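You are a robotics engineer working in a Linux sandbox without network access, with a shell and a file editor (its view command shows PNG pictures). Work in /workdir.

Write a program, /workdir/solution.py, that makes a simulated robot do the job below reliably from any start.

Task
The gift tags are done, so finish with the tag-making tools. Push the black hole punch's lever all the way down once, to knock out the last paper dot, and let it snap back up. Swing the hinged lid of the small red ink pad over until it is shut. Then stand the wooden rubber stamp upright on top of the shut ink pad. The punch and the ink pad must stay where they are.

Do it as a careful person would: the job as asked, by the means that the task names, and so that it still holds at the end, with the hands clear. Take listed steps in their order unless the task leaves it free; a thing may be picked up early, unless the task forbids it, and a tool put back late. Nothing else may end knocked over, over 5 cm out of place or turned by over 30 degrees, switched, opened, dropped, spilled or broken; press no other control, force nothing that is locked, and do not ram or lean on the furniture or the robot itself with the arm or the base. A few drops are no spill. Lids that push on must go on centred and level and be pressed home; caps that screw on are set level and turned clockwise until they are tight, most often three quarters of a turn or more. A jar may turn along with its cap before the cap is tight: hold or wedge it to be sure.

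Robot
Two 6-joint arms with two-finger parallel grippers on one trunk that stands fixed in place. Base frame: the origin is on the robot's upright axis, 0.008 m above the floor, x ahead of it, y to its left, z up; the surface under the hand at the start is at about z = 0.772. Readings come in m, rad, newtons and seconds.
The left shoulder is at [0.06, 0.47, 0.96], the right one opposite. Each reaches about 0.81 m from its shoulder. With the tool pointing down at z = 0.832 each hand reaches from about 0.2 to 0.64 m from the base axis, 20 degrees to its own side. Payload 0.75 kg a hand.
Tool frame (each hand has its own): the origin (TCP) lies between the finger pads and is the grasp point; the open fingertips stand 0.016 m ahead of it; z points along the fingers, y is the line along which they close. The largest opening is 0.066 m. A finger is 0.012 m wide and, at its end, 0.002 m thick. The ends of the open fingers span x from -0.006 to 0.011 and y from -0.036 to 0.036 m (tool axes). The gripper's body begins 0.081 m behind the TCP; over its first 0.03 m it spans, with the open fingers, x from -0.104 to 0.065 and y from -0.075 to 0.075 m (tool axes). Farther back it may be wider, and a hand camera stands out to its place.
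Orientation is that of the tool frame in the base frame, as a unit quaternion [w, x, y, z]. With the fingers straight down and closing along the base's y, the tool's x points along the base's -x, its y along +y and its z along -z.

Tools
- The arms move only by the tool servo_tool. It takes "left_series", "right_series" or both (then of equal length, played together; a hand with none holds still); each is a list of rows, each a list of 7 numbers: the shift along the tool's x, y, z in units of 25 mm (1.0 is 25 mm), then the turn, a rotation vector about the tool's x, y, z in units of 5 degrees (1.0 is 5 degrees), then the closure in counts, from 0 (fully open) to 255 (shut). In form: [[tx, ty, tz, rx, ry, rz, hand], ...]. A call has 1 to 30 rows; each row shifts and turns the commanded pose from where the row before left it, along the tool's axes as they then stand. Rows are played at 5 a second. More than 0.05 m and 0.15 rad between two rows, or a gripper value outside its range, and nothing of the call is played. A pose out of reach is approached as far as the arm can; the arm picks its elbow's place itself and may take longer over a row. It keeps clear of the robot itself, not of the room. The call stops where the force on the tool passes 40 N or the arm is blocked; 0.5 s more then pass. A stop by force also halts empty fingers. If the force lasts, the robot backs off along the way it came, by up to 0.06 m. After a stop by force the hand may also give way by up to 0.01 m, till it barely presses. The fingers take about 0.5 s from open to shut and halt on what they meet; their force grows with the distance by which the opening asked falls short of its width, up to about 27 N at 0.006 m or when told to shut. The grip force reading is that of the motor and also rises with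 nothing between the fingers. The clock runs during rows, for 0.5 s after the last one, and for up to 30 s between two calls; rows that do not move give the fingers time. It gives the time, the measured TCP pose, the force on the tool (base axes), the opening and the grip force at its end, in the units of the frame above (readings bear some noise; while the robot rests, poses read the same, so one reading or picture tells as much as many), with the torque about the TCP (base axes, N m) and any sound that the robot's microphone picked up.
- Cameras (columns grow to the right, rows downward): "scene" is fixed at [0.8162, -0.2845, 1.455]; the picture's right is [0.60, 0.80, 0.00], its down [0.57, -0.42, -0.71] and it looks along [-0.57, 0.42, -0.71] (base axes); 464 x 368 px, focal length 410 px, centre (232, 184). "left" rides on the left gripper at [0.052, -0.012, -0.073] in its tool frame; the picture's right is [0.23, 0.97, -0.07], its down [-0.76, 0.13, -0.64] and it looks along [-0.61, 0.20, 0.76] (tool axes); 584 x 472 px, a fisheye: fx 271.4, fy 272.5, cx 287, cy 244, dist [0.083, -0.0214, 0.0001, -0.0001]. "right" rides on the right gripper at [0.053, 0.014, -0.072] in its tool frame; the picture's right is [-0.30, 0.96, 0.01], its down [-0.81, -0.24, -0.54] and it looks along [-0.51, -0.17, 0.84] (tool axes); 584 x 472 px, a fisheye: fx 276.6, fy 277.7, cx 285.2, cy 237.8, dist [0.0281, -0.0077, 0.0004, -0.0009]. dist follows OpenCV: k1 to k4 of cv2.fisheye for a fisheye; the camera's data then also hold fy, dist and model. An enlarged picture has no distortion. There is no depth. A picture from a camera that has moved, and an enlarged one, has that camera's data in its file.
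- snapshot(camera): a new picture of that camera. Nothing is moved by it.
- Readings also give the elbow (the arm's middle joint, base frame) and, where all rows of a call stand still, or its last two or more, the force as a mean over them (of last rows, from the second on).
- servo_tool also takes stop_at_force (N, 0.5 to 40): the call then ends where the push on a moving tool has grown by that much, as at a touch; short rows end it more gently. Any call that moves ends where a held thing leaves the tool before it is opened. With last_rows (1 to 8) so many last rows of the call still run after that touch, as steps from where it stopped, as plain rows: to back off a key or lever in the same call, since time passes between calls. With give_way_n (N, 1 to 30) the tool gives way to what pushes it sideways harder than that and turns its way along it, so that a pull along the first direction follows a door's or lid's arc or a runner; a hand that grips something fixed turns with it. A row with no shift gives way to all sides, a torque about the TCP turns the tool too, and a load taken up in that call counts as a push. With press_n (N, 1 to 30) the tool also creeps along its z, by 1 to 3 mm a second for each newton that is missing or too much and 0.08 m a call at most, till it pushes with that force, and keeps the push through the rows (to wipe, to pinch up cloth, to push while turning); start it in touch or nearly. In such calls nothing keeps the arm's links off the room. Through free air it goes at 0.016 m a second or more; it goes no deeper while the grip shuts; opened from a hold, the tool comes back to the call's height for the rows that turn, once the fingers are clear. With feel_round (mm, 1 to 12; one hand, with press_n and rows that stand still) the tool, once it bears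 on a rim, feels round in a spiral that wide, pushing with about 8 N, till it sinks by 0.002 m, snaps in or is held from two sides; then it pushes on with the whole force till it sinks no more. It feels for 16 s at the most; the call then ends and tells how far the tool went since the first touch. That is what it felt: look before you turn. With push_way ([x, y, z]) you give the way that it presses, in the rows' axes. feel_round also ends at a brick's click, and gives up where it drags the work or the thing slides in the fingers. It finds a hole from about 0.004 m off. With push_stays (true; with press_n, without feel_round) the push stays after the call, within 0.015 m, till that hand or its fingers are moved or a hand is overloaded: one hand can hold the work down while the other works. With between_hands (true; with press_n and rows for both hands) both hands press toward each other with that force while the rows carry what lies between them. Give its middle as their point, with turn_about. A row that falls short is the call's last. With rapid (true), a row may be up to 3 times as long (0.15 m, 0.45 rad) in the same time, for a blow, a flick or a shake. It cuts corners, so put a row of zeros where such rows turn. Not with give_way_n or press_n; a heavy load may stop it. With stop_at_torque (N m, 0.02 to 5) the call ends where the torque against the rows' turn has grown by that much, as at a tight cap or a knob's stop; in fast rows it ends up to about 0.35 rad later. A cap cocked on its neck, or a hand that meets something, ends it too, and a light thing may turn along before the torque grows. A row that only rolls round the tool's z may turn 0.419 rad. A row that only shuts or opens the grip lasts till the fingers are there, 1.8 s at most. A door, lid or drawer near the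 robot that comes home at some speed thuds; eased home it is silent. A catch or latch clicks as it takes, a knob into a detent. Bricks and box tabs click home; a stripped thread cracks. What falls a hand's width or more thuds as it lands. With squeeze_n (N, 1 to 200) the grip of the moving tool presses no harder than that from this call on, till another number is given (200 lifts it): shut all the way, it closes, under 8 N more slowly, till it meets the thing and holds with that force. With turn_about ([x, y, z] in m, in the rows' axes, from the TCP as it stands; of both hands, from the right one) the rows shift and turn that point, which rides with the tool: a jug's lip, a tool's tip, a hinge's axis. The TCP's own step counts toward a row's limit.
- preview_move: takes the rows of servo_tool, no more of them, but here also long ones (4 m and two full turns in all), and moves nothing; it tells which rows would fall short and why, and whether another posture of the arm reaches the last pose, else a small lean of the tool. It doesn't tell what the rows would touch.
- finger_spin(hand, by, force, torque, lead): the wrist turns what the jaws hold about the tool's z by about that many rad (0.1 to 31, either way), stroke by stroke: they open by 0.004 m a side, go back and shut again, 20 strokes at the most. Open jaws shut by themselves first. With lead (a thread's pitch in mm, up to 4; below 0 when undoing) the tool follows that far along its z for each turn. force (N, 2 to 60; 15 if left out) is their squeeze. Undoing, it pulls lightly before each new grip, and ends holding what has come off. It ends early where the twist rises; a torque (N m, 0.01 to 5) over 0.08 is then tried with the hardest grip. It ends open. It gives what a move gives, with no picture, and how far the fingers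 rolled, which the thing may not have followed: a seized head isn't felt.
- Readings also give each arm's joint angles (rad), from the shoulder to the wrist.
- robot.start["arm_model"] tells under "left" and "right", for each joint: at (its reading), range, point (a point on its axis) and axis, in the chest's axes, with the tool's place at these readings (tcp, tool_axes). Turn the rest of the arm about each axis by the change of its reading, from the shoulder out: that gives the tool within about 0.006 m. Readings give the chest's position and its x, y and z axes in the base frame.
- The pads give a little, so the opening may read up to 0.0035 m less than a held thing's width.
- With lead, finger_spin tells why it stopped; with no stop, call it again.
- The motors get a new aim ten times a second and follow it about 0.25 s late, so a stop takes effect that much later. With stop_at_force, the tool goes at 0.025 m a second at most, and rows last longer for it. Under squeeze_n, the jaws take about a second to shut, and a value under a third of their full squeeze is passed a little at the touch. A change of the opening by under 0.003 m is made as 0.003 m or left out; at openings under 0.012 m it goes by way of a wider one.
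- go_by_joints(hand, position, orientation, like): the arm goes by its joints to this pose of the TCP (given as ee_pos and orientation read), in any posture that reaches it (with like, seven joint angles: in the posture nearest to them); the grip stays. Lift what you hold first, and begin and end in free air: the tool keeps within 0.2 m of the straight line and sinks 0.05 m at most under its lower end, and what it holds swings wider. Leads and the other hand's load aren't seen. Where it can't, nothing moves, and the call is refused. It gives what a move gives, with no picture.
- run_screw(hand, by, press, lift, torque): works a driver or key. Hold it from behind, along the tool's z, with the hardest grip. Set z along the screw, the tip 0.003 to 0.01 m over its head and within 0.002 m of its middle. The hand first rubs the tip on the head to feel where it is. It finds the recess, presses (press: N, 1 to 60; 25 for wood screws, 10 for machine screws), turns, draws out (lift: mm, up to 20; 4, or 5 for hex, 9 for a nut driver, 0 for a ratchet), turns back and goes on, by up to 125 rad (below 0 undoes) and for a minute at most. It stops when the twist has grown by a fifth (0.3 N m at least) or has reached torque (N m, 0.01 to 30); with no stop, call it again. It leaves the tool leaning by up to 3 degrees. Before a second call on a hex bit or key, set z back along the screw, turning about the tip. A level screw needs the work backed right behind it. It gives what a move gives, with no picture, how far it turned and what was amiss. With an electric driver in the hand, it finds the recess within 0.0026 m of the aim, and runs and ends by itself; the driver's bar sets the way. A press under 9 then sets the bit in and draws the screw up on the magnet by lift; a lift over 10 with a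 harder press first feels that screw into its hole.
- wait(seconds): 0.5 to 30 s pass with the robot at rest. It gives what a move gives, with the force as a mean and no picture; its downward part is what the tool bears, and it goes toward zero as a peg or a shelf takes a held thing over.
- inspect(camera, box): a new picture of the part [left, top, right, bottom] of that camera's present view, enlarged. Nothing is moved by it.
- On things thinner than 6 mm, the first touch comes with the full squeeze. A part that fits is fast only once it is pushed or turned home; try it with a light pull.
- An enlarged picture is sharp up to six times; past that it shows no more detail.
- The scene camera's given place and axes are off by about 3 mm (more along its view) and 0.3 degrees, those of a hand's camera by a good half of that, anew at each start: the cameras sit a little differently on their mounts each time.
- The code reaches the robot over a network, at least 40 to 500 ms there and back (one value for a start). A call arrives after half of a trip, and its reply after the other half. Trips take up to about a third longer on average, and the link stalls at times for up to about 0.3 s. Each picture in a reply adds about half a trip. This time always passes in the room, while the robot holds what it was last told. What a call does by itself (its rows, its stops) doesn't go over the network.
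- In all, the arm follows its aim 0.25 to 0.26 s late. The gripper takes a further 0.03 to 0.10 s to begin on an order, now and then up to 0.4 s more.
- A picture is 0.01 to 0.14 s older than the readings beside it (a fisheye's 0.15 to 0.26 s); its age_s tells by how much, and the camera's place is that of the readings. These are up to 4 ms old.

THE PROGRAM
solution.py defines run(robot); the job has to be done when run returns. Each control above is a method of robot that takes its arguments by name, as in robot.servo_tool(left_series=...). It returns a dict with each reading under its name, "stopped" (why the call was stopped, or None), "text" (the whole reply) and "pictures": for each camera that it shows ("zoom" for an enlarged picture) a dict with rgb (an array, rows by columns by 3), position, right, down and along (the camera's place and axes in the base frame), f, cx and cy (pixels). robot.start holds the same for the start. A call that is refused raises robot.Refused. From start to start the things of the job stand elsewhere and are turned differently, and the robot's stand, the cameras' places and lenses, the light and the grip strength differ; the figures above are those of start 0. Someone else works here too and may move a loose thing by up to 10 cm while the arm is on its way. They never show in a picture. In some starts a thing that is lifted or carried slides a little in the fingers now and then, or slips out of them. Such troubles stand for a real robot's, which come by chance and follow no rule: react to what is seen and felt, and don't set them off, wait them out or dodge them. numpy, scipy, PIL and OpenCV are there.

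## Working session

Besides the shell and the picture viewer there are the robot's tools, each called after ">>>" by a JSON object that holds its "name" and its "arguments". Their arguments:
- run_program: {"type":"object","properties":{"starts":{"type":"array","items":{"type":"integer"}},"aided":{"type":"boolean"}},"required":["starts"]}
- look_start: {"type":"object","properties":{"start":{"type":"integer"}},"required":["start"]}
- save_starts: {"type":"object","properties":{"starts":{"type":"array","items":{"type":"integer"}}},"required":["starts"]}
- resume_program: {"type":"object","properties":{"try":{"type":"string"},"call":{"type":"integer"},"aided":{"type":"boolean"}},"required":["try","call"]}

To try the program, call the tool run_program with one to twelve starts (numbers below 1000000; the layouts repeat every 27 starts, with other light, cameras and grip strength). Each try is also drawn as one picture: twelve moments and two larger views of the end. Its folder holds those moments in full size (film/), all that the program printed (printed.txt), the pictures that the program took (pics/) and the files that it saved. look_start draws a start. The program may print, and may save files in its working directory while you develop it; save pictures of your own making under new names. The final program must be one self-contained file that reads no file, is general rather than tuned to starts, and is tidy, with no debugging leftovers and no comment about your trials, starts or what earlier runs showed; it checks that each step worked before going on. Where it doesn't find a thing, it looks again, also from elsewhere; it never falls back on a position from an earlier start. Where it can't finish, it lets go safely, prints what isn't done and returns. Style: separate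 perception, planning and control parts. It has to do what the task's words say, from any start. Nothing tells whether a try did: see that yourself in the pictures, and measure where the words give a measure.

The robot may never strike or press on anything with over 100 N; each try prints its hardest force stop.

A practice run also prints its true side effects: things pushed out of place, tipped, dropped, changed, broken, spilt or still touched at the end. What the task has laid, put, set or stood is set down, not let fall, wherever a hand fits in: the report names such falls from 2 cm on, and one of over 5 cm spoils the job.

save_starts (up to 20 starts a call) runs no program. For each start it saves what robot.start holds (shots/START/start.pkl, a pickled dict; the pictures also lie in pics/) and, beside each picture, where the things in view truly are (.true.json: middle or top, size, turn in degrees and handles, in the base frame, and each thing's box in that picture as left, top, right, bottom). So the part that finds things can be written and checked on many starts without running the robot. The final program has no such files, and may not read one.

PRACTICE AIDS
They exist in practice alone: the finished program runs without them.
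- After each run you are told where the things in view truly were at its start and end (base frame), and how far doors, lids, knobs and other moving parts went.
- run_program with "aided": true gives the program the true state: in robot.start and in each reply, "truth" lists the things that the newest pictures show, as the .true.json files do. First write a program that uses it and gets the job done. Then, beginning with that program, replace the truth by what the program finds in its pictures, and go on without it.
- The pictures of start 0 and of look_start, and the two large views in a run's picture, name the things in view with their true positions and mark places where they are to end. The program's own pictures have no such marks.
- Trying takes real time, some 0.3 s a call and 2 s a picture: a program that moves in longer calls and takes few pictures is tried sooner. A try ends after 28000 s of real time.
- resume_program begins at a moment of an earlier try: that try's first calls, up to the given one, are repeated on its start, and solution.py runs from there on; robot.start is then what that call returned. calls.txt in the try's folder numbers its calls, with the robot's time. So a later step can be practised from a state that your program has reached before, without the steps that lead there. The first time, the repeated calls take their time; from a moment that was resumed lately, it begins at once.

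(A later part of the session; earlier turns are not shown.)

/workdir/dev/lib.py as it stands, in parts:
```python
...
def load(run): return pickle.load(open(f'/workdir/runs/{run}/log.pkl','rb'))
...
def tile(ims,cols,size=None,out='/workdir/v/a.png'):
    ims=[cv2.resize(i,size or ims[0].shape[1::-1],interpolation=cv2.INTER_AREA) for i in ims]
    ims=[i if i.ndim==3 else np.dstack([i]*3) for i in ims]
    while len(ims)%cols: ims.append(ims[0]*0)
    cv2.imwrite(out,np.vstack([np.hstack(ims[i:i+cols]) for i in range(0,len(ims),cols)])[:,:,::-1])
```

```bash
cd /workdir && cat src/20_views.py src/22_calib.py
```

```text
# ======================================================================================
# Perception: cameras, the table map, and where the hands truly are
# ======================================================================================

def blur(image, sigma):
    return cv2.GaussianBlur(image, (0, 0), sigma)


def sample(image, pixels):
    """The image's values at these pixel positions; zero outside it."""
    return cv2.remap(image, pixels.astype(np.float32), None, cv2.INTER_LINEAR)


def log_grey(rgb):
    return np.log(cv2.cvtColor(rgb, cv2.COLOR_RGB2GRAY).astype(np.float32) + 20)


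class View:
    """One picture with its camera; `shown` marks the pixels that the robot does not hide."""

    def __init__(self, picture):
        self.rgb = np.ascontiguousarray(picture["rgb"], np.uint8)
        self.focal = np.array([picture["f"], picture.get("fy", picture["f"])])
        self.centre = np.array([picture["cx"], picture["cy"]]) - 0.5
        self.lens = np.array(picture["dist"]) if picture.get("model") == "fisheye" else None
        axes = np.array([picture["right"], picture["down"], picture["along"]]).T
        self.pose = frame(turn(turn_vector(axes)), picture["position"])
        self.shown = np.ones(self.rgb.shape[:2], np.uint8)
        if self.lens is not None:
            self.shown[np.linalg.norm(self.pixels() - self.centre, axis=-1) > self.shown.shape[1] / 2] = 0

    def bent(self, angle):
        """The fisheye's picture radius, in focal lengths, of a ray at this angle from its axis."""
        square = np.minimum(angle, 1.5) ** 2
        k1, k2, k3, k4 = self.lens
        return angle * (1 + square * (k1 + square * (k2 + square * (k3 + square * k4))))

    def project(self, points, pose=None):
        pose = self.pose if pose is None else pose
        seen = (points - pose[:3, 3]) @ pose[:3, :3]
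        if self.lens is None:
            gain = 1 / np.maximum(seen[..., 2], 0.02)
        else:
            radius = np.hypot(seen[..., 0], seen[..., 1]) + 1e-12
            gain = self.bent(np.arctan2(radius, seen[..., 2])) / radius
        return self.centre + self.focal * seen[..., :2] * gain[..., None]

    def pixels(self):
        return np.moveaxis(np.indices(self.shown.shape)[::-1], 0, -1)

    def on_plane(self, pixels, height):
        """Where the rays of these pixels meet a level plane; far away if they do not."""
        flat = (pixels - self.centre) / self.focal
        ahead = np.ones(flat.shape[:-1])
        if self.lens is not None:
            angles = np.linspace(0, 1.5, 200)
            radius = np.linalg.norm(flat, axis=-1) + 1e-9
            ahead = radius / np.tan(np.interp(radius, self.bent(angles), angles))
        rays = np.concatenate([flat, ahead[..., None]], axis=-1) @ self.pose[:3, :3].T
        return self.pose[:3, 3] + rays * ((height - self.pose[2, 3]) / np.minimum(rays[..., 2:], -1e-3))

    def hide(self, solids, margin=0):
        for solid in solids:
            outline = cv2.convexHull(np.round(self.project(solid)).astype(np.int32))
            cv2.fillConvexPoly(self.shown, outline, 0)
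            if margin:
                cv2.polylines(self.shown, [outline], True, 0, 2 * margin)

    def flattened(self, cells):
        """The picture laid onto a grid of points, and which of them it shows."""
        pixels = self.project(cells)
        return sample(self.rgb, pixels), sample(self.shown * np.uint8(255), pixels) == 255


def grain(rgb, valid):
    """A picture's fine pattern, at even contrast."""
    weight = valid.astype(np.float32)
    grey = log_grey(rgb) * weight
    fine, coarse = (blur(grey, sigma) / (blur(weight, sigma) + 1e-6) for sigma in (1, 3))
    band = (fine - coarse) * weight
    return band / np.sqrt(blur(band * band, 4) + 0.015 ** 2)


def agreement(first, second, sigma):
    """Near 1 where two patterns are locally alike, near 0 where they differ or are blank."""
    return 2 * blur(first * second, sigma) / (blur(first ** 2 + second ** 2, sigma) + 0.2)


def match_patches(first, valid, second, half, reach, stride, least):
    """Rows of (row, column) in the first pattern and (row, column) of its like in the second."""
    usable = cv2.erode(valid.astype(np.uint8), np.ones((2 * half - 3,) * 2, np.uint8))
    padded = cv2.copyMakeBorder(second, reach, reach, reach, reach, cv2.BORDER_CONSTANT, value=0)
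    matches = []
    for i in range(half, first.shape[0] - half, stride):
        for j in range(half, first.shape[1] - half, stride):
            patch = first[i - half:i + half + 1, j - half:j + half + 1]
            if not usable[i, j] or patch.std() < 0.4:
                continue
            window = padded[i - half:i + half + 1 + 2 * reach, j - half:j + half + 1 + 2 * reach]
            likeness = cv2.matchTemplate(window, patch, cv2.TM_CCOEFF_NORMED)
            _, peak, _, (b, a) = cv2.minMaxLoc(likeness)
            if peak > least and 0 < a < 2 * reach and 0 < b < 2 * reach:
                before = np.array([likeness[a - 1, b], likeness[a, b - 1]])
                after = np.array([likeness[a + 1, b], likeness[a, b + 1]])
                between = 0.5 * (before - after) / (before + after - 2 * peak - 1e-6)
                matches.append([i, j, *(between + [i + a - reach, j + b - reach])])
    return np.array(matches).reshape(-1, 4)


class TableMap:
    """The table top seen from above, in 1 mm cells. Its axes are the base's as the
    scene camera has them, and all places of things and hands are given in them."""

    CORNER, CELL, SHAPE = np.array([0.20, -0.48]), 0.001, (560, 940)

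    def __init__(self, height, scene_views):
        self.height = height
        self.cells = self.places(np.moveaxis(np.indices(self.SHAPE), 0, -1))
        self.grain, self.known = self.pattern(scene_views)

    def places(self, indices):
        flat = self.CORNER + self.CELL * indices
        return np.concatenate([flat, np.full(flat.shape[:-1] + (1,), self.height)], axis=-1)

    def lay_flat(self, view):
        image, valid = view.flattened(self.cells)
        if view.lens is not None:
            away = self.cells - view.pose[:3, 3]
            valid &= np.einsum("ijk,ijk->ij", away, away) < 0.8 * (view.pose[2, 3] - self.height)
        return image, valid

    def pattern(self, views):
        """The grain that pictures of one camera show on the table, and where they show any."""
        mosaic, seen = np.zeros(self.SHAPE + (3,), np.uint8), np.zeros(self.SHAPE, bool)
        for view in views:
            image, valid = self.lay_flat(view)
            mosaic[valid] = image[valid]
            seen |= valid
        return grain(mosaic, seen), seen

    def merge(self, layers):
        """Keep the grain on which patterns from different places agree: the bare table's."""
        support = np.zeros((len(layers),) + self.SHAPE, np.float32)
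        for i, j in itertools.combinations(range(len(layers)), 2):
            support[[i, j]] += np.maximum(agreement(layers[i], layers[j], 4) - 0.55, 0)
        total = support.sum(axis=0)
        self.known = cv2.morphologyEx((total > 0).astype(np.uint8), cv2.MORPH_OPEN, np.ones((7, 7))) > 0
        self.grain = (support * layers).sum(axis=0) / (total + 1e-6) * self.known

    def cover(self, view):
        """For each pixel: -1 where it shows bare table, 1 where something hides the table."""
        pattern, seen = self.pattern([view])
        foreign = np.clip((0.38 - agreement(pattern, self.grain, 2.5)) / 0.15, -1, 1)
        foreign = np.where(self.known, foreign, 0.3) * seen
        indices = (view.on_plane(view.pixels(), self.height)[..., :2] - self.CORNER) / self.CELL
        return sample(foreign.astype(np.float32), np.clip(indices[..., ::-1], -9, 9999))

    def locate(self, view):
        """Correct a hand view's pose by the table's grain. Gives the matched pixels and
        places, or None, with the pose as it was, where too little of the table is seen."""
        guess = view.pose
        for rough in (True, False, False):
            pattern, seen = self.pattern([view])
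            seen &= self.known
            if rough:
                matches = 2 * match_patches(cv2.pyrDown(pattern), seen[::2, ::2], cv2.pyrDown(self.grain),
                                            half=10, reach=26, stride=8, least=0.42)
            else:
                matches = match_patches(pattern, seen, self.grain, half=12, reach=5, stride=13, least=0.55)
            if len(matches) >= 12:
                _, agreeing = cv2.findHomography(matches[:, :2], matches[:, 2:], cv2.RANSAC, 3.0 if rough else 1.2)
                matches = matches[agreeing.ravel() > 0]
            if len(matches) < (12 if rough else 25):
                if rough:
                    continue
                view.pose = guess
                return None
            pixels, places = view.project(self.places(matches[:, :2])), self.places(matches[:, 2:])
            view.pose = resect(view, pixels, places)[0]
        return pixels, places


def resect(view, pixels, places):
    """The camera pose that best shows these places at these pixels, and what is left over."""
    fit = least_squares(lambda twist: (view.project(places, nudged(view.pose, twist)) - pixels).ravel(),
                        np.zeros(6), loss="soft_l1", f_scale=0.5, x_scale=0.01)
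    return nudged(view.pose, fit.x), fit.fun


def finger_outline():
    """Short steps along the outline that the open fingers' ends show to their own camera."""
    corners = np.array([[0.0135, 0.0468, -0.010], [0.0088, 0.0338, 0.016], [0.0088, 0.033, 0.016],
                        [-0.0013, 0.033, 0.016], [-0.014, 0.0365, -0.020]])
    shares = np.linspace(0.08, 0.92, 16)[:, None, None] + np.array([0.0, 0.01])[:, None]
    steps = []
    for sign, first in itertools.product((1, -1), (0, 2, 3)):
        start, end = (corners[first:first + 2] * [1, sign, 1])[::sign]
        steps.append(start + (end - start) * shares)
    return np.concatenate(steps)


def true_mount(views, mount):
    """A hand camera's pose on its tool, corrected by where its pictures show the fingertips."""
    steps = finger_outline()
    along = np.diff(views[0].project(steps, mount), axis=1)[:, 0]
    inward = along[:, ::-1] * [1, -1] / np.linalg.norm(along, axis=1, keepdims=True)
    greys = [blur(log_grey(view.rgb), 0.6) for view in views]

    def sharpness(shifts):
        pixels = views[0].project(steps[None, :, 0] - shifts[:, None], mount)
        total = 0
        for grey in greys:
            outside, edge, inside = (sample(grey, pixels + depth * inward) for depth in (-1.3, 1.3, 5))
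            total += np.tanh(np.abs(outside - edge) / 0.3) - 0.3 * np.tanh(np.abs(edge - inside) / 0.3)
        return total.mean(axis=1)

    shifts = block(*[np.linspace(-0.006, 0.006, 21)] * 3)
    best, _ = climb(lambda shift: sharpness(shift[None])[0], shifts[np.argmax(sharpness(shifts))], [0.0003] * 3, 2)
    return shifted(mount, best)


def level_scene_camera(scene, height, sightings):
    """The small turn of the scene camera about the table's middle that makes the table
    flat and level for all hand views. Sightings are (view, pixels, places)."""
    middle = frame(np.eye(3), [0.45, 0.0, height])

    def correction(tilt):
        return middle @ frame(turn([*tilt, 0.0]), 0.0) @ inverse(middle)

    def misfit(values):
        change = correction(values[:2])
        eye = carry(change, scene.pose[:3, 3])
        parts = [values[:2] / 0.005]
        for (view, pixels, places), twist in zip(sightings, values[2:].reshape(-1, 6)):
            rays = carry(change, places) - eye
            on_table = eye + rays * ((height - eye[2]) / rays[:, 2:])
            parts.append((view.project(on_table, nudged(view.pose, twist)) - pixels).ravel() / 0.3)
        return np.concatenate(parts)

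    fit = least_squares(misfit, np.zeros(2 + 6 * len(sightings)), loss="soft_l1", x_scale=0.01, max_nfev=15)
    return correction(fit.x[:2])


class Calibration:
    """A running estimate of how the hands' true poses differ from the read ones.

    Both arms share the map's shift, turn and scale against the base. Each has its own
    joint offsets, joint bending, a slow drift, and what is left of its camera's mount error.
    """

    MIDDLE = np.array([0.45, 0.0, 0.78])
    SHARED = [0.005] * 3 + [0.002, 0.002, 0.006] + [0.02]
    OFFSETS = [0.01, 0.01, 0.01, 0.03, 0.03, 0.05]
    BENDING = [0.001, 0.001, 0.002, 0.008, 0.008, 0.001]
    DRIFT = [0.0003] * 3 + [0.001] * 3
    MOUNT = [0.0004] * 3 + [0.003] * 3
    NOISE = [0.0003] * 3 + [0.0015] * 3

    def __init__(self, eye):
        self.eye = eye
        spread = np.array(self.SHARED + 2 * (self.OFFSETS + self.BENDING + self.DRIFT + self.MOUNT))
        self.state, self.covariance = np.zeros(len(spread)), np.diag(spread ** 2)

    @property
    def scale(self):
        """How much too large the map is."""
        return 1 + self.state[6]

    @staticmethod
    def first_column(linkage):
        return 7 if linkage.sign > 0 else 31

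    def effects(self, linkage, joints):
        """The read tool pose, and how each unknown moves the true one away from it."""
        pose, jacobian = linkage.pose_and_jacobian(joints)
        effect = np.zeros((6, len(self.state)))
        effect[:, :6] = np.eye(6)
        effect[:3, 3:6] = np.cross(np.eye(3), pose[:3, 3] - self.MIDDLE).T
        effect[:3, 6] = pose[:3, 3] - self.eye
        first = self.first_column(linkage)
        effect[:, first:first + 18] = np.hstack([jacobian, jacobian * linkage.gravity(joints), np.eye(6)])
        return pose, effect

    def true_pose(self, linkage, joints):
        pose, effect = self.effects(linkage, joints)
        return nudged(pose, effect @ self.state)

    def learn(self, linkage, joints, seen_pose):
        """Take in a tool pose that the hand's camera has measured, unless it is far-fetched."""
        pose, effect = self.effects(linkage, joints)
        drift = self.first_column(linkage) + 12 + np.arange(6)
        effect[:, drift + 6] = np.kron(np.eye(2), pose[:3, :3])
        self.covariance[drift, drift] += np.square(self.DRIFT)
        surprise = twist_between(pose, seen_pose) - effect @ self.state
        weight = np.linalg.inv(effect @ self.covariance @ effect.T + np.diag(np.square(self.NOISE)))
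        if surprise @ weight @ surprise > 400:
            return False
        gain = self.covariance @ effect.T @ weight
        self.state = self.state + gain @ surprise
        self.covariance = self.covariance - gain @ effect @ self.covariance
        return True
```

```bash
cd /workdir && cat src/24_cues.py src/50_arm.py; cat dev/mk.sh dev/rec.py dev/lib.py dev/x_survey.py
```

```text
# ======================================================================================
# Perception: the things
# ======================================================================================

class Evidence:
    """What each pixel of a view says for (up to 1) or against (down to -1) a kind of thing."""

    def __init__(self, view, table):
        self.view, self.table = view, table

    def graded(self, values):
        return (np.clip(values, -1, 1) * self.view.shown).astype(np.float32)

    @cached_property
    def cover(self):
        return self.graded(self.table.cover(self.view))

    @cached_property
    def colour(self):
        """Red over green, red over blue, and brightness, as logarithms against the table's."""
        logs = np.log(blur(self.view.rgb.astype(np.float32), 0.6) + 12)
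        green, tints = logs[..., 1], logs[..., :1] - logs[..., 1:]
        bare = self.cover < -0.5
        if bare.sum() < 500:
            bare[:] = True
        table = np.column_stack([green[bare], tints[bare]])[::5]
        shades = np.array([np.median(part, axis=0) for part in np.array_split(table[table[:, 0].argsort()], 10)])[4:]
        return [tints[..., i] - np.interp(green, shades[:, 0], shades[:, i + 1]) for i in (0, 1)] + [green - shades[0, 0]]

    @cached_property
    def red(self):
        over_green, over_blue, _ = self.colour
        return self.graded((np.minimum(over_green, over_blue + 0.1) - 0.42) / 0.1)

    @cached_property
    def wood(self):
        over_green, over_blue, brightness = self.colour
        least = np.interp(self.view.rgb[..., 0], [60, 170, 245], [0.30, 0.22, 0.07])
        least += 0.3 * np.clip(0.1 - brightness, 0, 0.6)
        warm = np.clip(np.minimum((over_blue / least - 1) / 0.3, (0.55 - over_green) / 0.1), -1, 1)
        glaring = np.where(self.view.rgb.min(axis=2) > 200, 0.5 * self.cover, -1)
        return self.graded(np.maximum(warm, glaring))

    @cached_property
    def black(self):
        over_green, over_blue, brightness = self.colour
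        return self.graded(np.minimum.reduce([self.cover, (0.75 - brightness) / 0.2, (0.4 - over_green) / 0.1,
                                              (0.65 - over_blue) / 0.1]))

    @cached_property
    def edges(self):
        """The squares and product of the picture's slopes, against those round about."""
        logs = blur(np.log(self.view.rgb.astype(np.float32) + 20), 0.8)
        across, down = (cv2.Sobel(logs, cv2.CV_32F, *order, scale=0.125) for order in ((1, 0), (0, 1)))
        tensor = np.dstack([(a * b).mean(axis=2) for a, b in ((across, across), (across, down), (down, down))])
        usual = blur(tensor[..., 0] + tensor[..., 2], 4) + 0.012 ** 2
        return tensor * (self.view.shown / usual)[..., None]

    def judge(self, solids, cue, with_edges=True):
        """Over the solids' silhouette: the cue's sum, the area, the area that is shown,
        and how well the outline lies on edges."""
        outlines = [cv2.convexHull(self.view.project(solid).astype(np.float32))[:, 0] for solid in solids]
        corners = np.vstack(outlines)
        size = np.array(self.view.shown.shape[::-1])
        low = np.clip(corners.min(axis=0) - 2, 0, size).astype(int)
        high = np.clip(corners.max(axis=0) + 3, 0, size).astype(int)
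        if np.any(high <= low) or np.ptp(corners) > 4000:
            return 0.0, 1.0, 0.0, 0.0
        window = np.s_[low[1]:high[1], low[0]:high[0]]
        mask = np.zeros((high - low)[::-1], np.uint8)
        for outline in outlines:
            cv2.fillConvexPoly(mask, np.round((outline - low) * 16).astype(np.int32), 1, shift=4)
        inside = cv2.countNonZero(mask)
        total = cv2.mean(getattr(self, cue)[window], mask)[0] * inside
        area = max(inside, 1, *map(cv2.contourArea, outlines))
        shown = cv2.countNonZero(mask & self.view.shown[window])
        return total, area, shown, self.outline_support(outlines, mask, low) if with_edges else 0.0

    def outline_support(self, outlines, mask, low):
        starts = np.vstack(outlines)
        sides = np.vstack([np.roll(outline, -1, axis=0) for outline in outlines]) - starts
        lengths = np.linalg.norm(sides, axis=1) + 1e-6
        ends = np.cumsum(lengths)
        stations = (np.arange(240) + 0.5) * ends[-1] / 240
        side = np.searchsorted(ends, stations)
        along = (sides / lengths[:, None])[side]
        pixels = (starts[side] + along * (stations - ends[side] + lengths[side])[:, None])[None]
        outer = sample(cv2.erode(mask, np.ones((5, 5), np.uint8)), pixels - low)[0] == 0
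        xx, xy, yy = sample(self.edges, pixels)[0].T
        lengthwise = np.abs(xx * along[:, 0] ** 2 + 2 * xy * along[:, 0] * along[:, 1] + yy * along[:, 1] ** 2)
        support = np.clip(np.sqrt(np.abs(xx + yy - lengthwise)) - 1.5 * np.sqrt(lengthwise), -0.2, 2.5)
        return float(support[outer].sum() / max(outer.sum(), 1))


# ======================================================================================
# Control
# ======================================================================================

class Arm:
    """Drives one arm along joint paths, making up for its joints' sag and friction."""

    def __init__(self, robot, side):
        self.robot, self.side = robot, side
        self.linkage = Linkage(robot.start, side)
        self.grip = OPEN
        self.way = np.zeros(6)
        self.extra_lead = np.zeros((2, 6))
        self.take(robot.start)
        self.aim = None

    def take(self, reply):
        """Keep this arm's readings from a reply."""
        w, x, y, z = reply[f"{self.side}_orientation"]
        self.read_pose = frame(Rotation.from_quat([x, y, z, w]).as_matrix(), reply[f"{self.side}_ee_pos"])
        joints = np.array(reply[f"{self.side}_joint angles"])[MOVING_JOINTS]
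        pose, jacobian = self.linkage.pose_and_jacobian(joints)
        self.joints = joints + np.linalg.lstsq(jacobian, twist_between(pose, self.read_pose), rcond=0.005)[0]
        self.opening = reply[f"{self.side}_grip_width"]
        self.force = np.array(reply.get(f"{self.side}_mean force", reply[f"{self.side}_force"]))
        self.reply = reply

    def lead(self, joints, way):
        """How far each motor's aim has to lie from its joint to keep it moving this way."""
        load = self.linkage.gravity(joints)
        sag = load * [0, 0.0034, 0.0013, 0.010, 0.006, 0]
        friction = np.abs(load) * [0, 0.0024, 0.001, 0, 0, 0] + [0.003, 0.003, 0.003, 0.003, 0.004, 0.004]
        return way * friction - sag + np.where(way > 0, *self.extra_lead)

    def jump(self, joints):
        """Go through free air by the robot's own joint move, which also settles the aim."""
        pose = self.linkage.pose(joints)
        x, y, z, w = Rotation.from_matrix(pose[:3, :3]).as_quat()
        self.take(self.robot.go_by_joints(hand=self.side, position=pose[:3, 3].tolist(),
                                          orientation=[float(v) for v in (w, x, y, z)],
                                          like=np.insert(joints, 2, 0.0).tolist()))
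        self.aim = np.array(joints)

    def play(self, aims, **options):
        """Send motor aims, one to a row. Tells whether all of them were played."""
        for first in range(0, len(aims), 30):
            batch = aims[first:first + 30]
            poses = [self.linkage.pose(aim) for aim in [self.aim] + batch]
            steps = [inverse(a) @ b for a, b in zip(poses, poses[1:])]
            rows = [(step[:3, 3] / 0.025).tolist() + (np.degrees(turn_vector(step[:3, :3])) / 5).tolist() + [self.grip]
                    for step in steps]
            reply = self.robot.servo_tool(**{f"{self.side}_series": rows}, **options)
            self.take(reply)
            if reply["stopped"] or "out of reach" in reply["text"]:
                self.aim = self.joints
                return False
            self.aim = batch[-1]
        return True

    def follow(self, path, pace):
        """Move through these postures at a pace in metres a second."""
        start, last, aims = self.joints, self.joints, []
        for goal in path:
            twist = twist_between(self.linkage.pose(last), self.linkage.pose(goal))
            length = max(np.linalg.norm(twist[:3]), 0.3 * np.linalg.norm(twist[3:]), 0.2 * np.abs(goal - last).max())
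            count = int(length / (0.2 * pace)) + 1
            self.way = np.where(np.abs(goal - last) > 0.001, np.sign(goal - last), self.way)
            aims += [joints + self.lead(joints, self.way) for joints in np.linspace(last, goal, count + 1)[1:]]
            last = goal
        return self.play(aims + aims[-1:] * 2)


cd /workdir; cat src/[0-5]*.py "$@" dev/rec.py > solution.py


import pickle as _pickle, time as _time, traceback as _tb
_LOG = []
def note(*a):
    _LOG.append(('note', a, None))
class _Rec:
    def __init__(s, robot):
        s._r = robot; s.start = robot.start; s.Refused = robot.Refused
        _LOG.append(('start', {}, robot.start))
    def __getattr__(s, name):
        f = getattr(s._r, name)
        def call(**k):
            try: r = f(**k)
            except s.Refused as e:
                _LOG.append((name, k, {'refused': str(e)})); raise
            _LOG.append((name, k, r)); return r
        return call
_run = run
def run(robot):
    try: _run(_Rec(robot))
    finally: _pickle.dump(_LOG, open('log.pkl', 'wb'))
import glob,pickle,sys,time,json
for f in sorted(glob.glob('/workdir/src/*.py')): exec(compile(open(f).read(),f,'exec'))
np.set_printoptions(precision=2,suppress=True,linewidth=190)
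def load(run): return pickle.load(open(f'/workdir/runs/{run}/log.pkl','rb'))
class FakeRobot:
    def __init__(s,start): s.start=start
def truth(st):
    T={}
    for c in ['scene','left','right']:
        for t in json.load(open(f'/workdir/shots/{st}/pics/000_{c}.true.json'))['things']: T[t['name']]=t
    return T
def tile(ims,cols,size=None,out='/workdir/v/a.png'):
    ims=[cv2.resize(i,size or ims[0].shape[1::-1],interpolation=cv2.INTER_AREA) for i in ims]
    ims=[i if i.ndim==3 else np.dstack([i]*3) for i in ims]
    while len(ims)%cols: ims.append(ims[0]*0)
    cv2.imwrite(out,np.vstack([np.hstack(ims[i:i+cols]) for i in range(0,len(ims),cols)])[:,:,::-1])
def run(robot):
    arms={s:Arm(robot,s) for s in SIDES}
    tr={t['name']:t for t in robot.start['truth']}
    park={}
    for s,a in arms.items():
        park[s]=a.linkage.solve(frame(tool_axes(0,0.1),[0.25,0.27*SIDES[s],1.04])); a.jump(park[s])
    for j in range(3):
        for i in range(3):
            robot.inspect(camera='scene',box=[i*154,j*122,i*154+156,j*122+124])
    sc=View(robot.start['pictures']['scene'])
    for n,k,rad in(('hole punch lever','centre',.1),('ink pad lid','pivot',.08),('rubber stamp','centre',.07)):
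        c=np.array(tr[n][k]); u,v=sc.project(c); h=sc.focal[0]*rad/np.linalg.norm(c-sc.pose[:3,3])
        robot.inspect(camera='scene',box=[int(max(0,u-h)),int(max(0,v-h)),int(min(464,u+h)),int(min(368,v+h))])
    rng=np.random.default_rng(int(robot.start['left_ee_pos'][0]*1e4))
    z=tr['rubber stamp']['foot_top_z'][0]
    for s,a in arms.items():
        g=SIDES[s]
        for (x,y,zz,h,l,r) in[(0.34,0.10,0.99,0,0.2,0),(0.50,0.13,0.95,-0.7,0.35,0),(0.46,0.28,0.96,-1.5,0.25,0)]:
            q=a.linkage.solve(frame(tool_axes(h*g,l,r),[x,y*g,zz]))
            a.follow([q],0.15); note('slow',s,a.aim,a.joints,q,a.way,0.15); robot.snapshot(camera=s)
        c=np.array(tr['hole punch lever' if s=='left' else 'rubber stamp']['centre']); h=bearing(c-a.linkage.shoulder)
        q=a.linkage.solve(frame(tool_axes(h,0.5),c-0.04*level(h)+[0,0,.085])); a.follow([q],0.1); robot.snapshot(camera=s)
        c=np.array(tr['ink pad lid']['pivot']); h=bearing(c-a.linkage.shoulder)
        T=frame(tool_axes(h,0.55),c-0.09*level(h)+[0,0,.135])
        q=a.linkage.solve(T); a.follow([q],0.1); robot.snapshot(camera=s)
        for k in range(8):
            q=a.linkage.solve(shifted(T,rng.uniform(-.015,.015,3)),a.joints)
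            if q is None: continue
            q0=a.joints; a.follow([q],0.03); note('slow',s,a.aim,a.joints,q,a.way,0.03,q0,a.linkage.gravity(q))
        a.follow([park[s]],0.15)
    a.robot.inspect(camera='scene',box=[0,0,40,30])
```

```bash
cd /workdir && cat dev/an8.py dev/shape.py; cat shots/0/pics/*scene.true.json | head -c 3000
```

```text
exec(open('/workdir/dev/lib.py').read())
out={};rows=[]
for st in [1,2,3,8,12,15,24,28]:
    L=load(f'006_start{st}'); start=L[0][2]; arms={s:Arm(FakeRobot(start),s) for s in SIDES}
    tiles=[];hv=[];err=[]
    for n,k,r in L[1:]:
        if n=='note':
            if len(k)>7:
                _,s,aim,q,goal,way,pace,q0,g=k; lk=arms[s].linkage
                err.append((lk.pose(q)-lk.pose(goal))[:3,3]*1e3); rows.append((aim-q,q-q0,g,np.full(6,st+SIDES[s]*.1)))
            continue
        if 'left_ee_pos' in r:
            for a in arms.values(): a.take(r)
            if r['stopped'] or 'reach' in r['text']: print('!!',r['text'][:200])
        if n=='inspect':
            v=View(r['pictures']['zoom']); tiles.append(v)
            for a in arms.values(): v.hide(a.linkage.solids(a.joints,a.opening))
        if n=='snapshot':
            a=arms[k['camera']]; v=View(r['pictures'][a.side]); hv.append((a,v,a.joints,a.read_pose))
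    t0=time.time();mounts={};ms=[]
    for a in arms.values():
        own=[h for h in hv if h[0] is a]; m0=inverse(own[0][3])@own[0][1].pose
        mounts[a]=true_mount([h[1] for h in own[:3]],m0); ms.append((mounts[a]-m0)[:3,3]*1e3); ms.append((true_mount([h[1] for h in own[3:]],m0)-mounts[a])[:3,3]*1e3)
        for _,v,q,T in own:
            v.pose=T@mounts[a]; v.hide([carry(T,edge_points(finger_solid(s,.066),.01)) for s in(1,-1)],3)
    tm=TableMap(0.78); tm.add(tiles[:9]); sg=[]
    sv=hv[0:3]+hv[5:8]
    for a,v,q,T in sv:
        m=tm.locate(v)
        if m: sg.append((v,*m))
    ch=level_scene_camera(tiles[0],0.78,sg)
    for t in tiles: t.pose=ch@t.pose
    eye=tiles[0].pose[:3,3]; zs=[];z=.78
    for it in range(2):
        tm=TableMap(z); tm.add(tiles[:9]); cal=Calibration(eye);pe=[]
        for a,v,q,T in (sv if it==0 else sv+hv[3:5]+hv[8:]):
            if not any(v is s[1] for s in sv): v.pose=cal.true_pose(a.linkage,q)@mounts[a]
            if tm.locate(v):
                S=v.pose@inverse(mounts[a]); pe.append(np.linalg.norm((S-cal.true_pose(a.linkage,q))[:3,3])*1e3)
                if not cal.learn(a.linkage,q,S): print('rejected')
            else: print('no fix')
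        zs.append(eye[2]+(z-eye[2])/cal.scale)
        if it==0: z=zs[0]
    T=truth(st); zt=T['rubber stamp']['foot_top_z'][0]
    print(st,round(time.time()-t0,1),[len(s[1]) for s in sg],'tilt',np.degrees(turn_vector(ch[:3,:3]))[:2],'dz',(np.array(zs)-zt)*1e3,'pred',np.array(pe[6:]),'\n   mounts',*ms)
    out[st]=(z,tiles,[h[1] for h in hv])
pickle.dump(out,open('/workdir/dev/views.pkl','wb'))
R=np.array(rows)
for j in range(6):
    for sgn in(1,-1):
        m=R[:,1,j]*sgn>0.004; e=R[m,0,j]*1e3; g=R[m,2,j]; ids=R[m,3,j]
        within=np.concatenate([e[ids==i]-e[ids==i].mean() for i in set(ids)])
        print(j,sgn,m.sum(),'mean %.1f std %.1f within %.1f  g %.2f'%(e.mean(),e.std(),within.std(),g.mean()),np.polyfit(g,e,1) if 0<j<5 else '')
print(np.array(err))
exec(open('/workdir/dev/lib.py').read())
D=pickle.load(open('/workdir/dev/views.pkl','rb'))
def ring(*pr): return np.array([[r*np.cos(a),r*np.sin(a),z] for z,r in pr for a in np.arange(20)*np.pi/10])
def rounded(x,y0,y1,z0,z1,r,c):
    o=[]
    for z,d in((z0,0),(z1-c,0),(z1,c)):
        for sx in(1,-1):
            for sy,y in((1,y1),(-1,y0)):
                for a in (0,.785,1.571): o.append([sx*(x-r+(r-d)*np.cos(a)),y+sy*(-r+(r-d)*np.sin(a)),z])
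    return np.array(o)
def S_pad(p): return [block((-p[0],p[0]),(-p[1],p[1]),(p[2],p[3]))]
def S_stamp(p): return [block((-p[0],p[0]),(-p[1],p[1]),(p[2],p[3])),ring((p[3],p[4]),(42,p[5])),ring((42,p[5]),(52,p[6])),ring((52,p[6]),(60,p[7]),(66,p[8]),(72,p[9]),(p[11],p[10]))]
def S_punch(p):
    prof=[(p[8],p[9]),(10,p[10]),(-10,p[11]),(-30,p[12]),(p[13],p[14]),(p[15],p[16]),(p[8]-5,p[9]-4)]
    return [rounded(p[0],-p[1],p[1],0,p[2],7,2),rounded(p[3],p[4],p[5],10,p[6],5,3),np.array([[s*p[7],y,z] for s in(1,-1) for y,z in prof])]
def S_case(p): return [rounded(p[0],-p[1],p[1],0,p[2],4,1.5),rounded(p[3],p[4],p[5],p[6],p[7],4,0)]
cfg={'pad':(S_pad,[33,22,12,16],'red ink pad','red',10),'stamp':(S_stamp,[31,16,3,24,9.5,7,9,12,13,12,8,78],'rubber stamp','wood',11),
 'punch':(S_punch,[55,50,14,48,2,43,36,50,30,38,52,62,69,-46,72,-49,66],'hole punch','black',9)}
EV={}
for st,(z,tiles,hv) in D.items():
    tm=TableMap(z,tiles[:9]); tm.merge([tm.grain]+[tm.pattern([v])[0] for v in hv[0:3]+hv[5:8]])
    EV[st]=[Evidence(v,tm) for v in tiles[9:12]+hv]
def sc(evs,sol,x,z,cue,lam):
    T=frame(turn(x[2]*UP),[x[0],x[1],z]); W=[carry(T,s*x[3]/1000) for s in sol]; t=0
    for e in evs:
        a,b,c,d=e.judge(W,cue,lam>0); t+=a/b*x[3]**2*(lam<5)+lam*d
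    return t/len(evs)
ims=[]
for name in sys.argv[1:]:
    f,p,tn,cue,k=cfg[name];X={}
    use={st:[EV[st][k-9]]+[EV[st][3+i] for i in({'pad':[0,4,5,9],'stamp':[5,7,8,9],'punch':[0,2,3,4]}[name])] for st in D}
    for st in D:
        t=truth(st).get(tn,{'centre':[.482,.23],'yaw':-39,'size':[.112]}); x=[*t['centre'][:2],np.radians(t['yaw']),t['size'][0]/.11 if name=='punch' else 1]
        X[st]=climb(lambda x:sc(use[st],f(p),x,D[st][0],cue,0),x,[.004,.004,.05,0],2)[0]
    for it in range(3):
        sol=f(p)
        for st in D: X[st]=climb(lambda x:sc(use[st],sol,x,D[st][0],cue,.5),X[st],[.001,.001,.02,0],2)[0]
        p,s=climb(lambda p:sum(sc(use[st],f(p),X[st],D[st][0],cue,10) for st in D),p,[2. if it==0 else 1]*len(p),3)
    print(name,p,s/80)
    if name=='pad':
        f=S_case;p=[37.5,26,12,37.5,31,83,7,13]
        p,s=climb(lambda p:sum(sc(use[st],f(p),X[st],D[st][0],cue,10) for st in D),p,[1.]*len(p),3);print('case',p,s/80)
    for st in [1,12,15,28]:
        for e in use[st][:1] if st in(12,15) else use[st][3 if name!='pad' else 4:][:1]:
            x=X[st];T=frame(turn(x[2]*UP),[x[0],x[1],D[st][0]]); P=[e.view.project(carry(T,s*x[3]/1000)) for s in f(p)]
            A=np.vstack(P);c=(A.max(0)+A.min(0))/2;S=400/(np.ptp(A,axis=0).max()*1.15)
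            im=cv2.warpAffine(e.view.rgb,np.c_[np.eye(2)*S,200-c*S],(400,400),flags=cv2.INTER_CUBIC)
            for q in P: cv2.polylines(im,[cv2.convexHull(np.round((q-c)*S+200).astype(np.int32))],True,(0,255,0),1)
            ims.append(im)
tile(ims,4)
{"time_s": 0.0, "things": [{"name": "hole punch lever", "centre": [0.469, 0.212, 0.826], "handles": [[0.447, 0.201, 0.839]], "moves": "turns", "axis": [0.46, -0.89, 0.0], "pivot": [0.502, 0.229, 0.804], "now": -0.0, "shut_open": [0.0, 16.0], "box": [298, 178, 342, 231]}, {"name": "ink pad lid", "centre": [0.375, 0.037, 0.783], "moves": "turns", "axis": [0.53, 0.85, 0.0], "pivot": [0.398, 0.023, 0.785], "now": -0.0, "shut_open": [0.0, 180.0], "box": [207, 215, 244, 238]}, {"name": "rubber stamp", "centre": [0.566, -0.07, 0.811], "size": [0.062, 0.032, 0.078], "yaw": 119.0, "tilt": 0, "foot_top_z": [0.772, 0.85], "box": [225, 300, 256, 346]}, {"name": "red ink pad", "centre": [0.423, 0.008, 0.78], "size": [0.075, 0.052, 0.016], "yaw": 58.0, "tilt": 0, "foot_top_z": [0.772, 0.788], "box": [208, 237, 247, 263]}, {"name": "hole punch", "centre": [0.478, 0.217, 0.79], "size": [0.107, 0.098, 0.035], "yaw": -63.0, "tilt": 0, "foot_top_z": [0.772, 0.808], "box": [292, 200, 349, 245]}, {"name": "fox card", "centre": [0.625, -0.076, 0.773], "size": [0.03, 0.014, 0.001], "yaw": -68.0, "tilt": 1, "foot_top_z": [0.772, 0.774], "box": [252, 348, 267, 366]}, {"name": "paper hat cutout", "centre": [0.614, 0.007, 0.773], "size": [0.041, 0.028, 0.002], "yaw": 100.0, "tilt": 0, "foot_top_z": [0.772, 0.774], "box": [283, 311, 298, 336]}, {"name": "frosted paper sprig", "centre": [0.654, -0.069, 0.772], "size": [0.05, 0.024, 0.0], "yaw": 47.0, "tilt": 0, "foot_top_z": [0.772, 0.772], "box": [260, 361, 289, 368]}, {"name": "paper deer cutout",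 "centre": [0.678, -0.087, 0.773], "size": [0.066, 0.036, 0.0], "yaw": 25.0, "tilt": 1, "foot_top_z": [0.772, 0.774]}, {"name": "plywood sledge shape", "centre": [0.659, 0.022, 0.775], "size": [0.035, 0.016, 0.003], "yaw": 71.0, "tilt": 6, "foot_top_z": [0.772, 0.777], "box": [307, 331, 325, 345]}, {"name": "paper baubles cutout", "centre": [0.675, -0.012, 0.774], "size": [0.057, 0.051, 0.002], "yaw": -129.0, "tilt": 2, "foot_top_z": [0.772, 0.776], "box": [294, 342, 325, 368]}, {"name": "paper poinsettia", "centre": [0.661, 0.025, 0.772], "size": [0.05, 0.049, 0.0], "yaw": 64.0, "tilt": 0, "foot_top_z": [0.772, 0.772], "box": [302, 325, 328, 348]}, {"name": "foam tape roll", "centre": [0.645, 0.089, 0.777], "size": [0.078, 0.078, 0.009], "yaw": -88.0, "tilt": 0, "foot_top_z": [0.772, 0.781], "box": [315, 289, 360, 329]}, {"name": "paper snowball cutout", "centre": [0.693, 0.0, 0.773], "size": [0.027, 0.021, 0.0], "yaw": 13.0, "tilt": 1, "foot_top_z": [0.772, 0.773], "box": [314, 355, 328, 368]}]}
```

View /workdir/runs/006_start1/film.png

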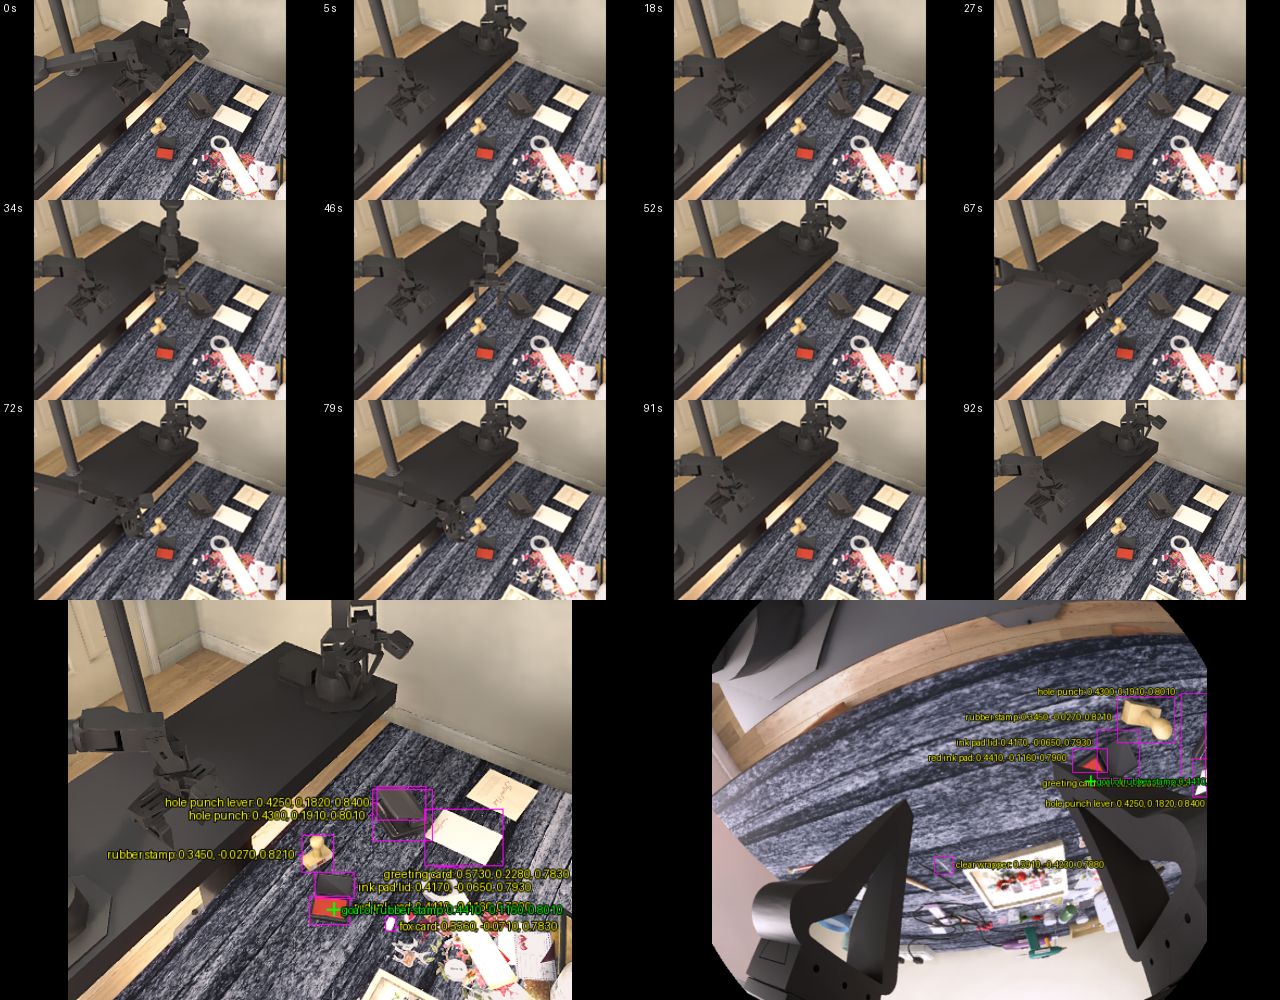

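```bash
cd /workdir && python - <<'E'
exec(open('/workdir/dev/lib.py').read())
D=pickle.load(open('/workdir/dev/views.pkl','rb'))
ims=[]
for st in [1,3,8,24]:
    z,t,h=D[st]; ims+=[t[10].rgb,h[0].rgb,h[4].rgb,h[8].rgb]
tile(ims,4,(438,354))
E
```

```text
(no output)
```

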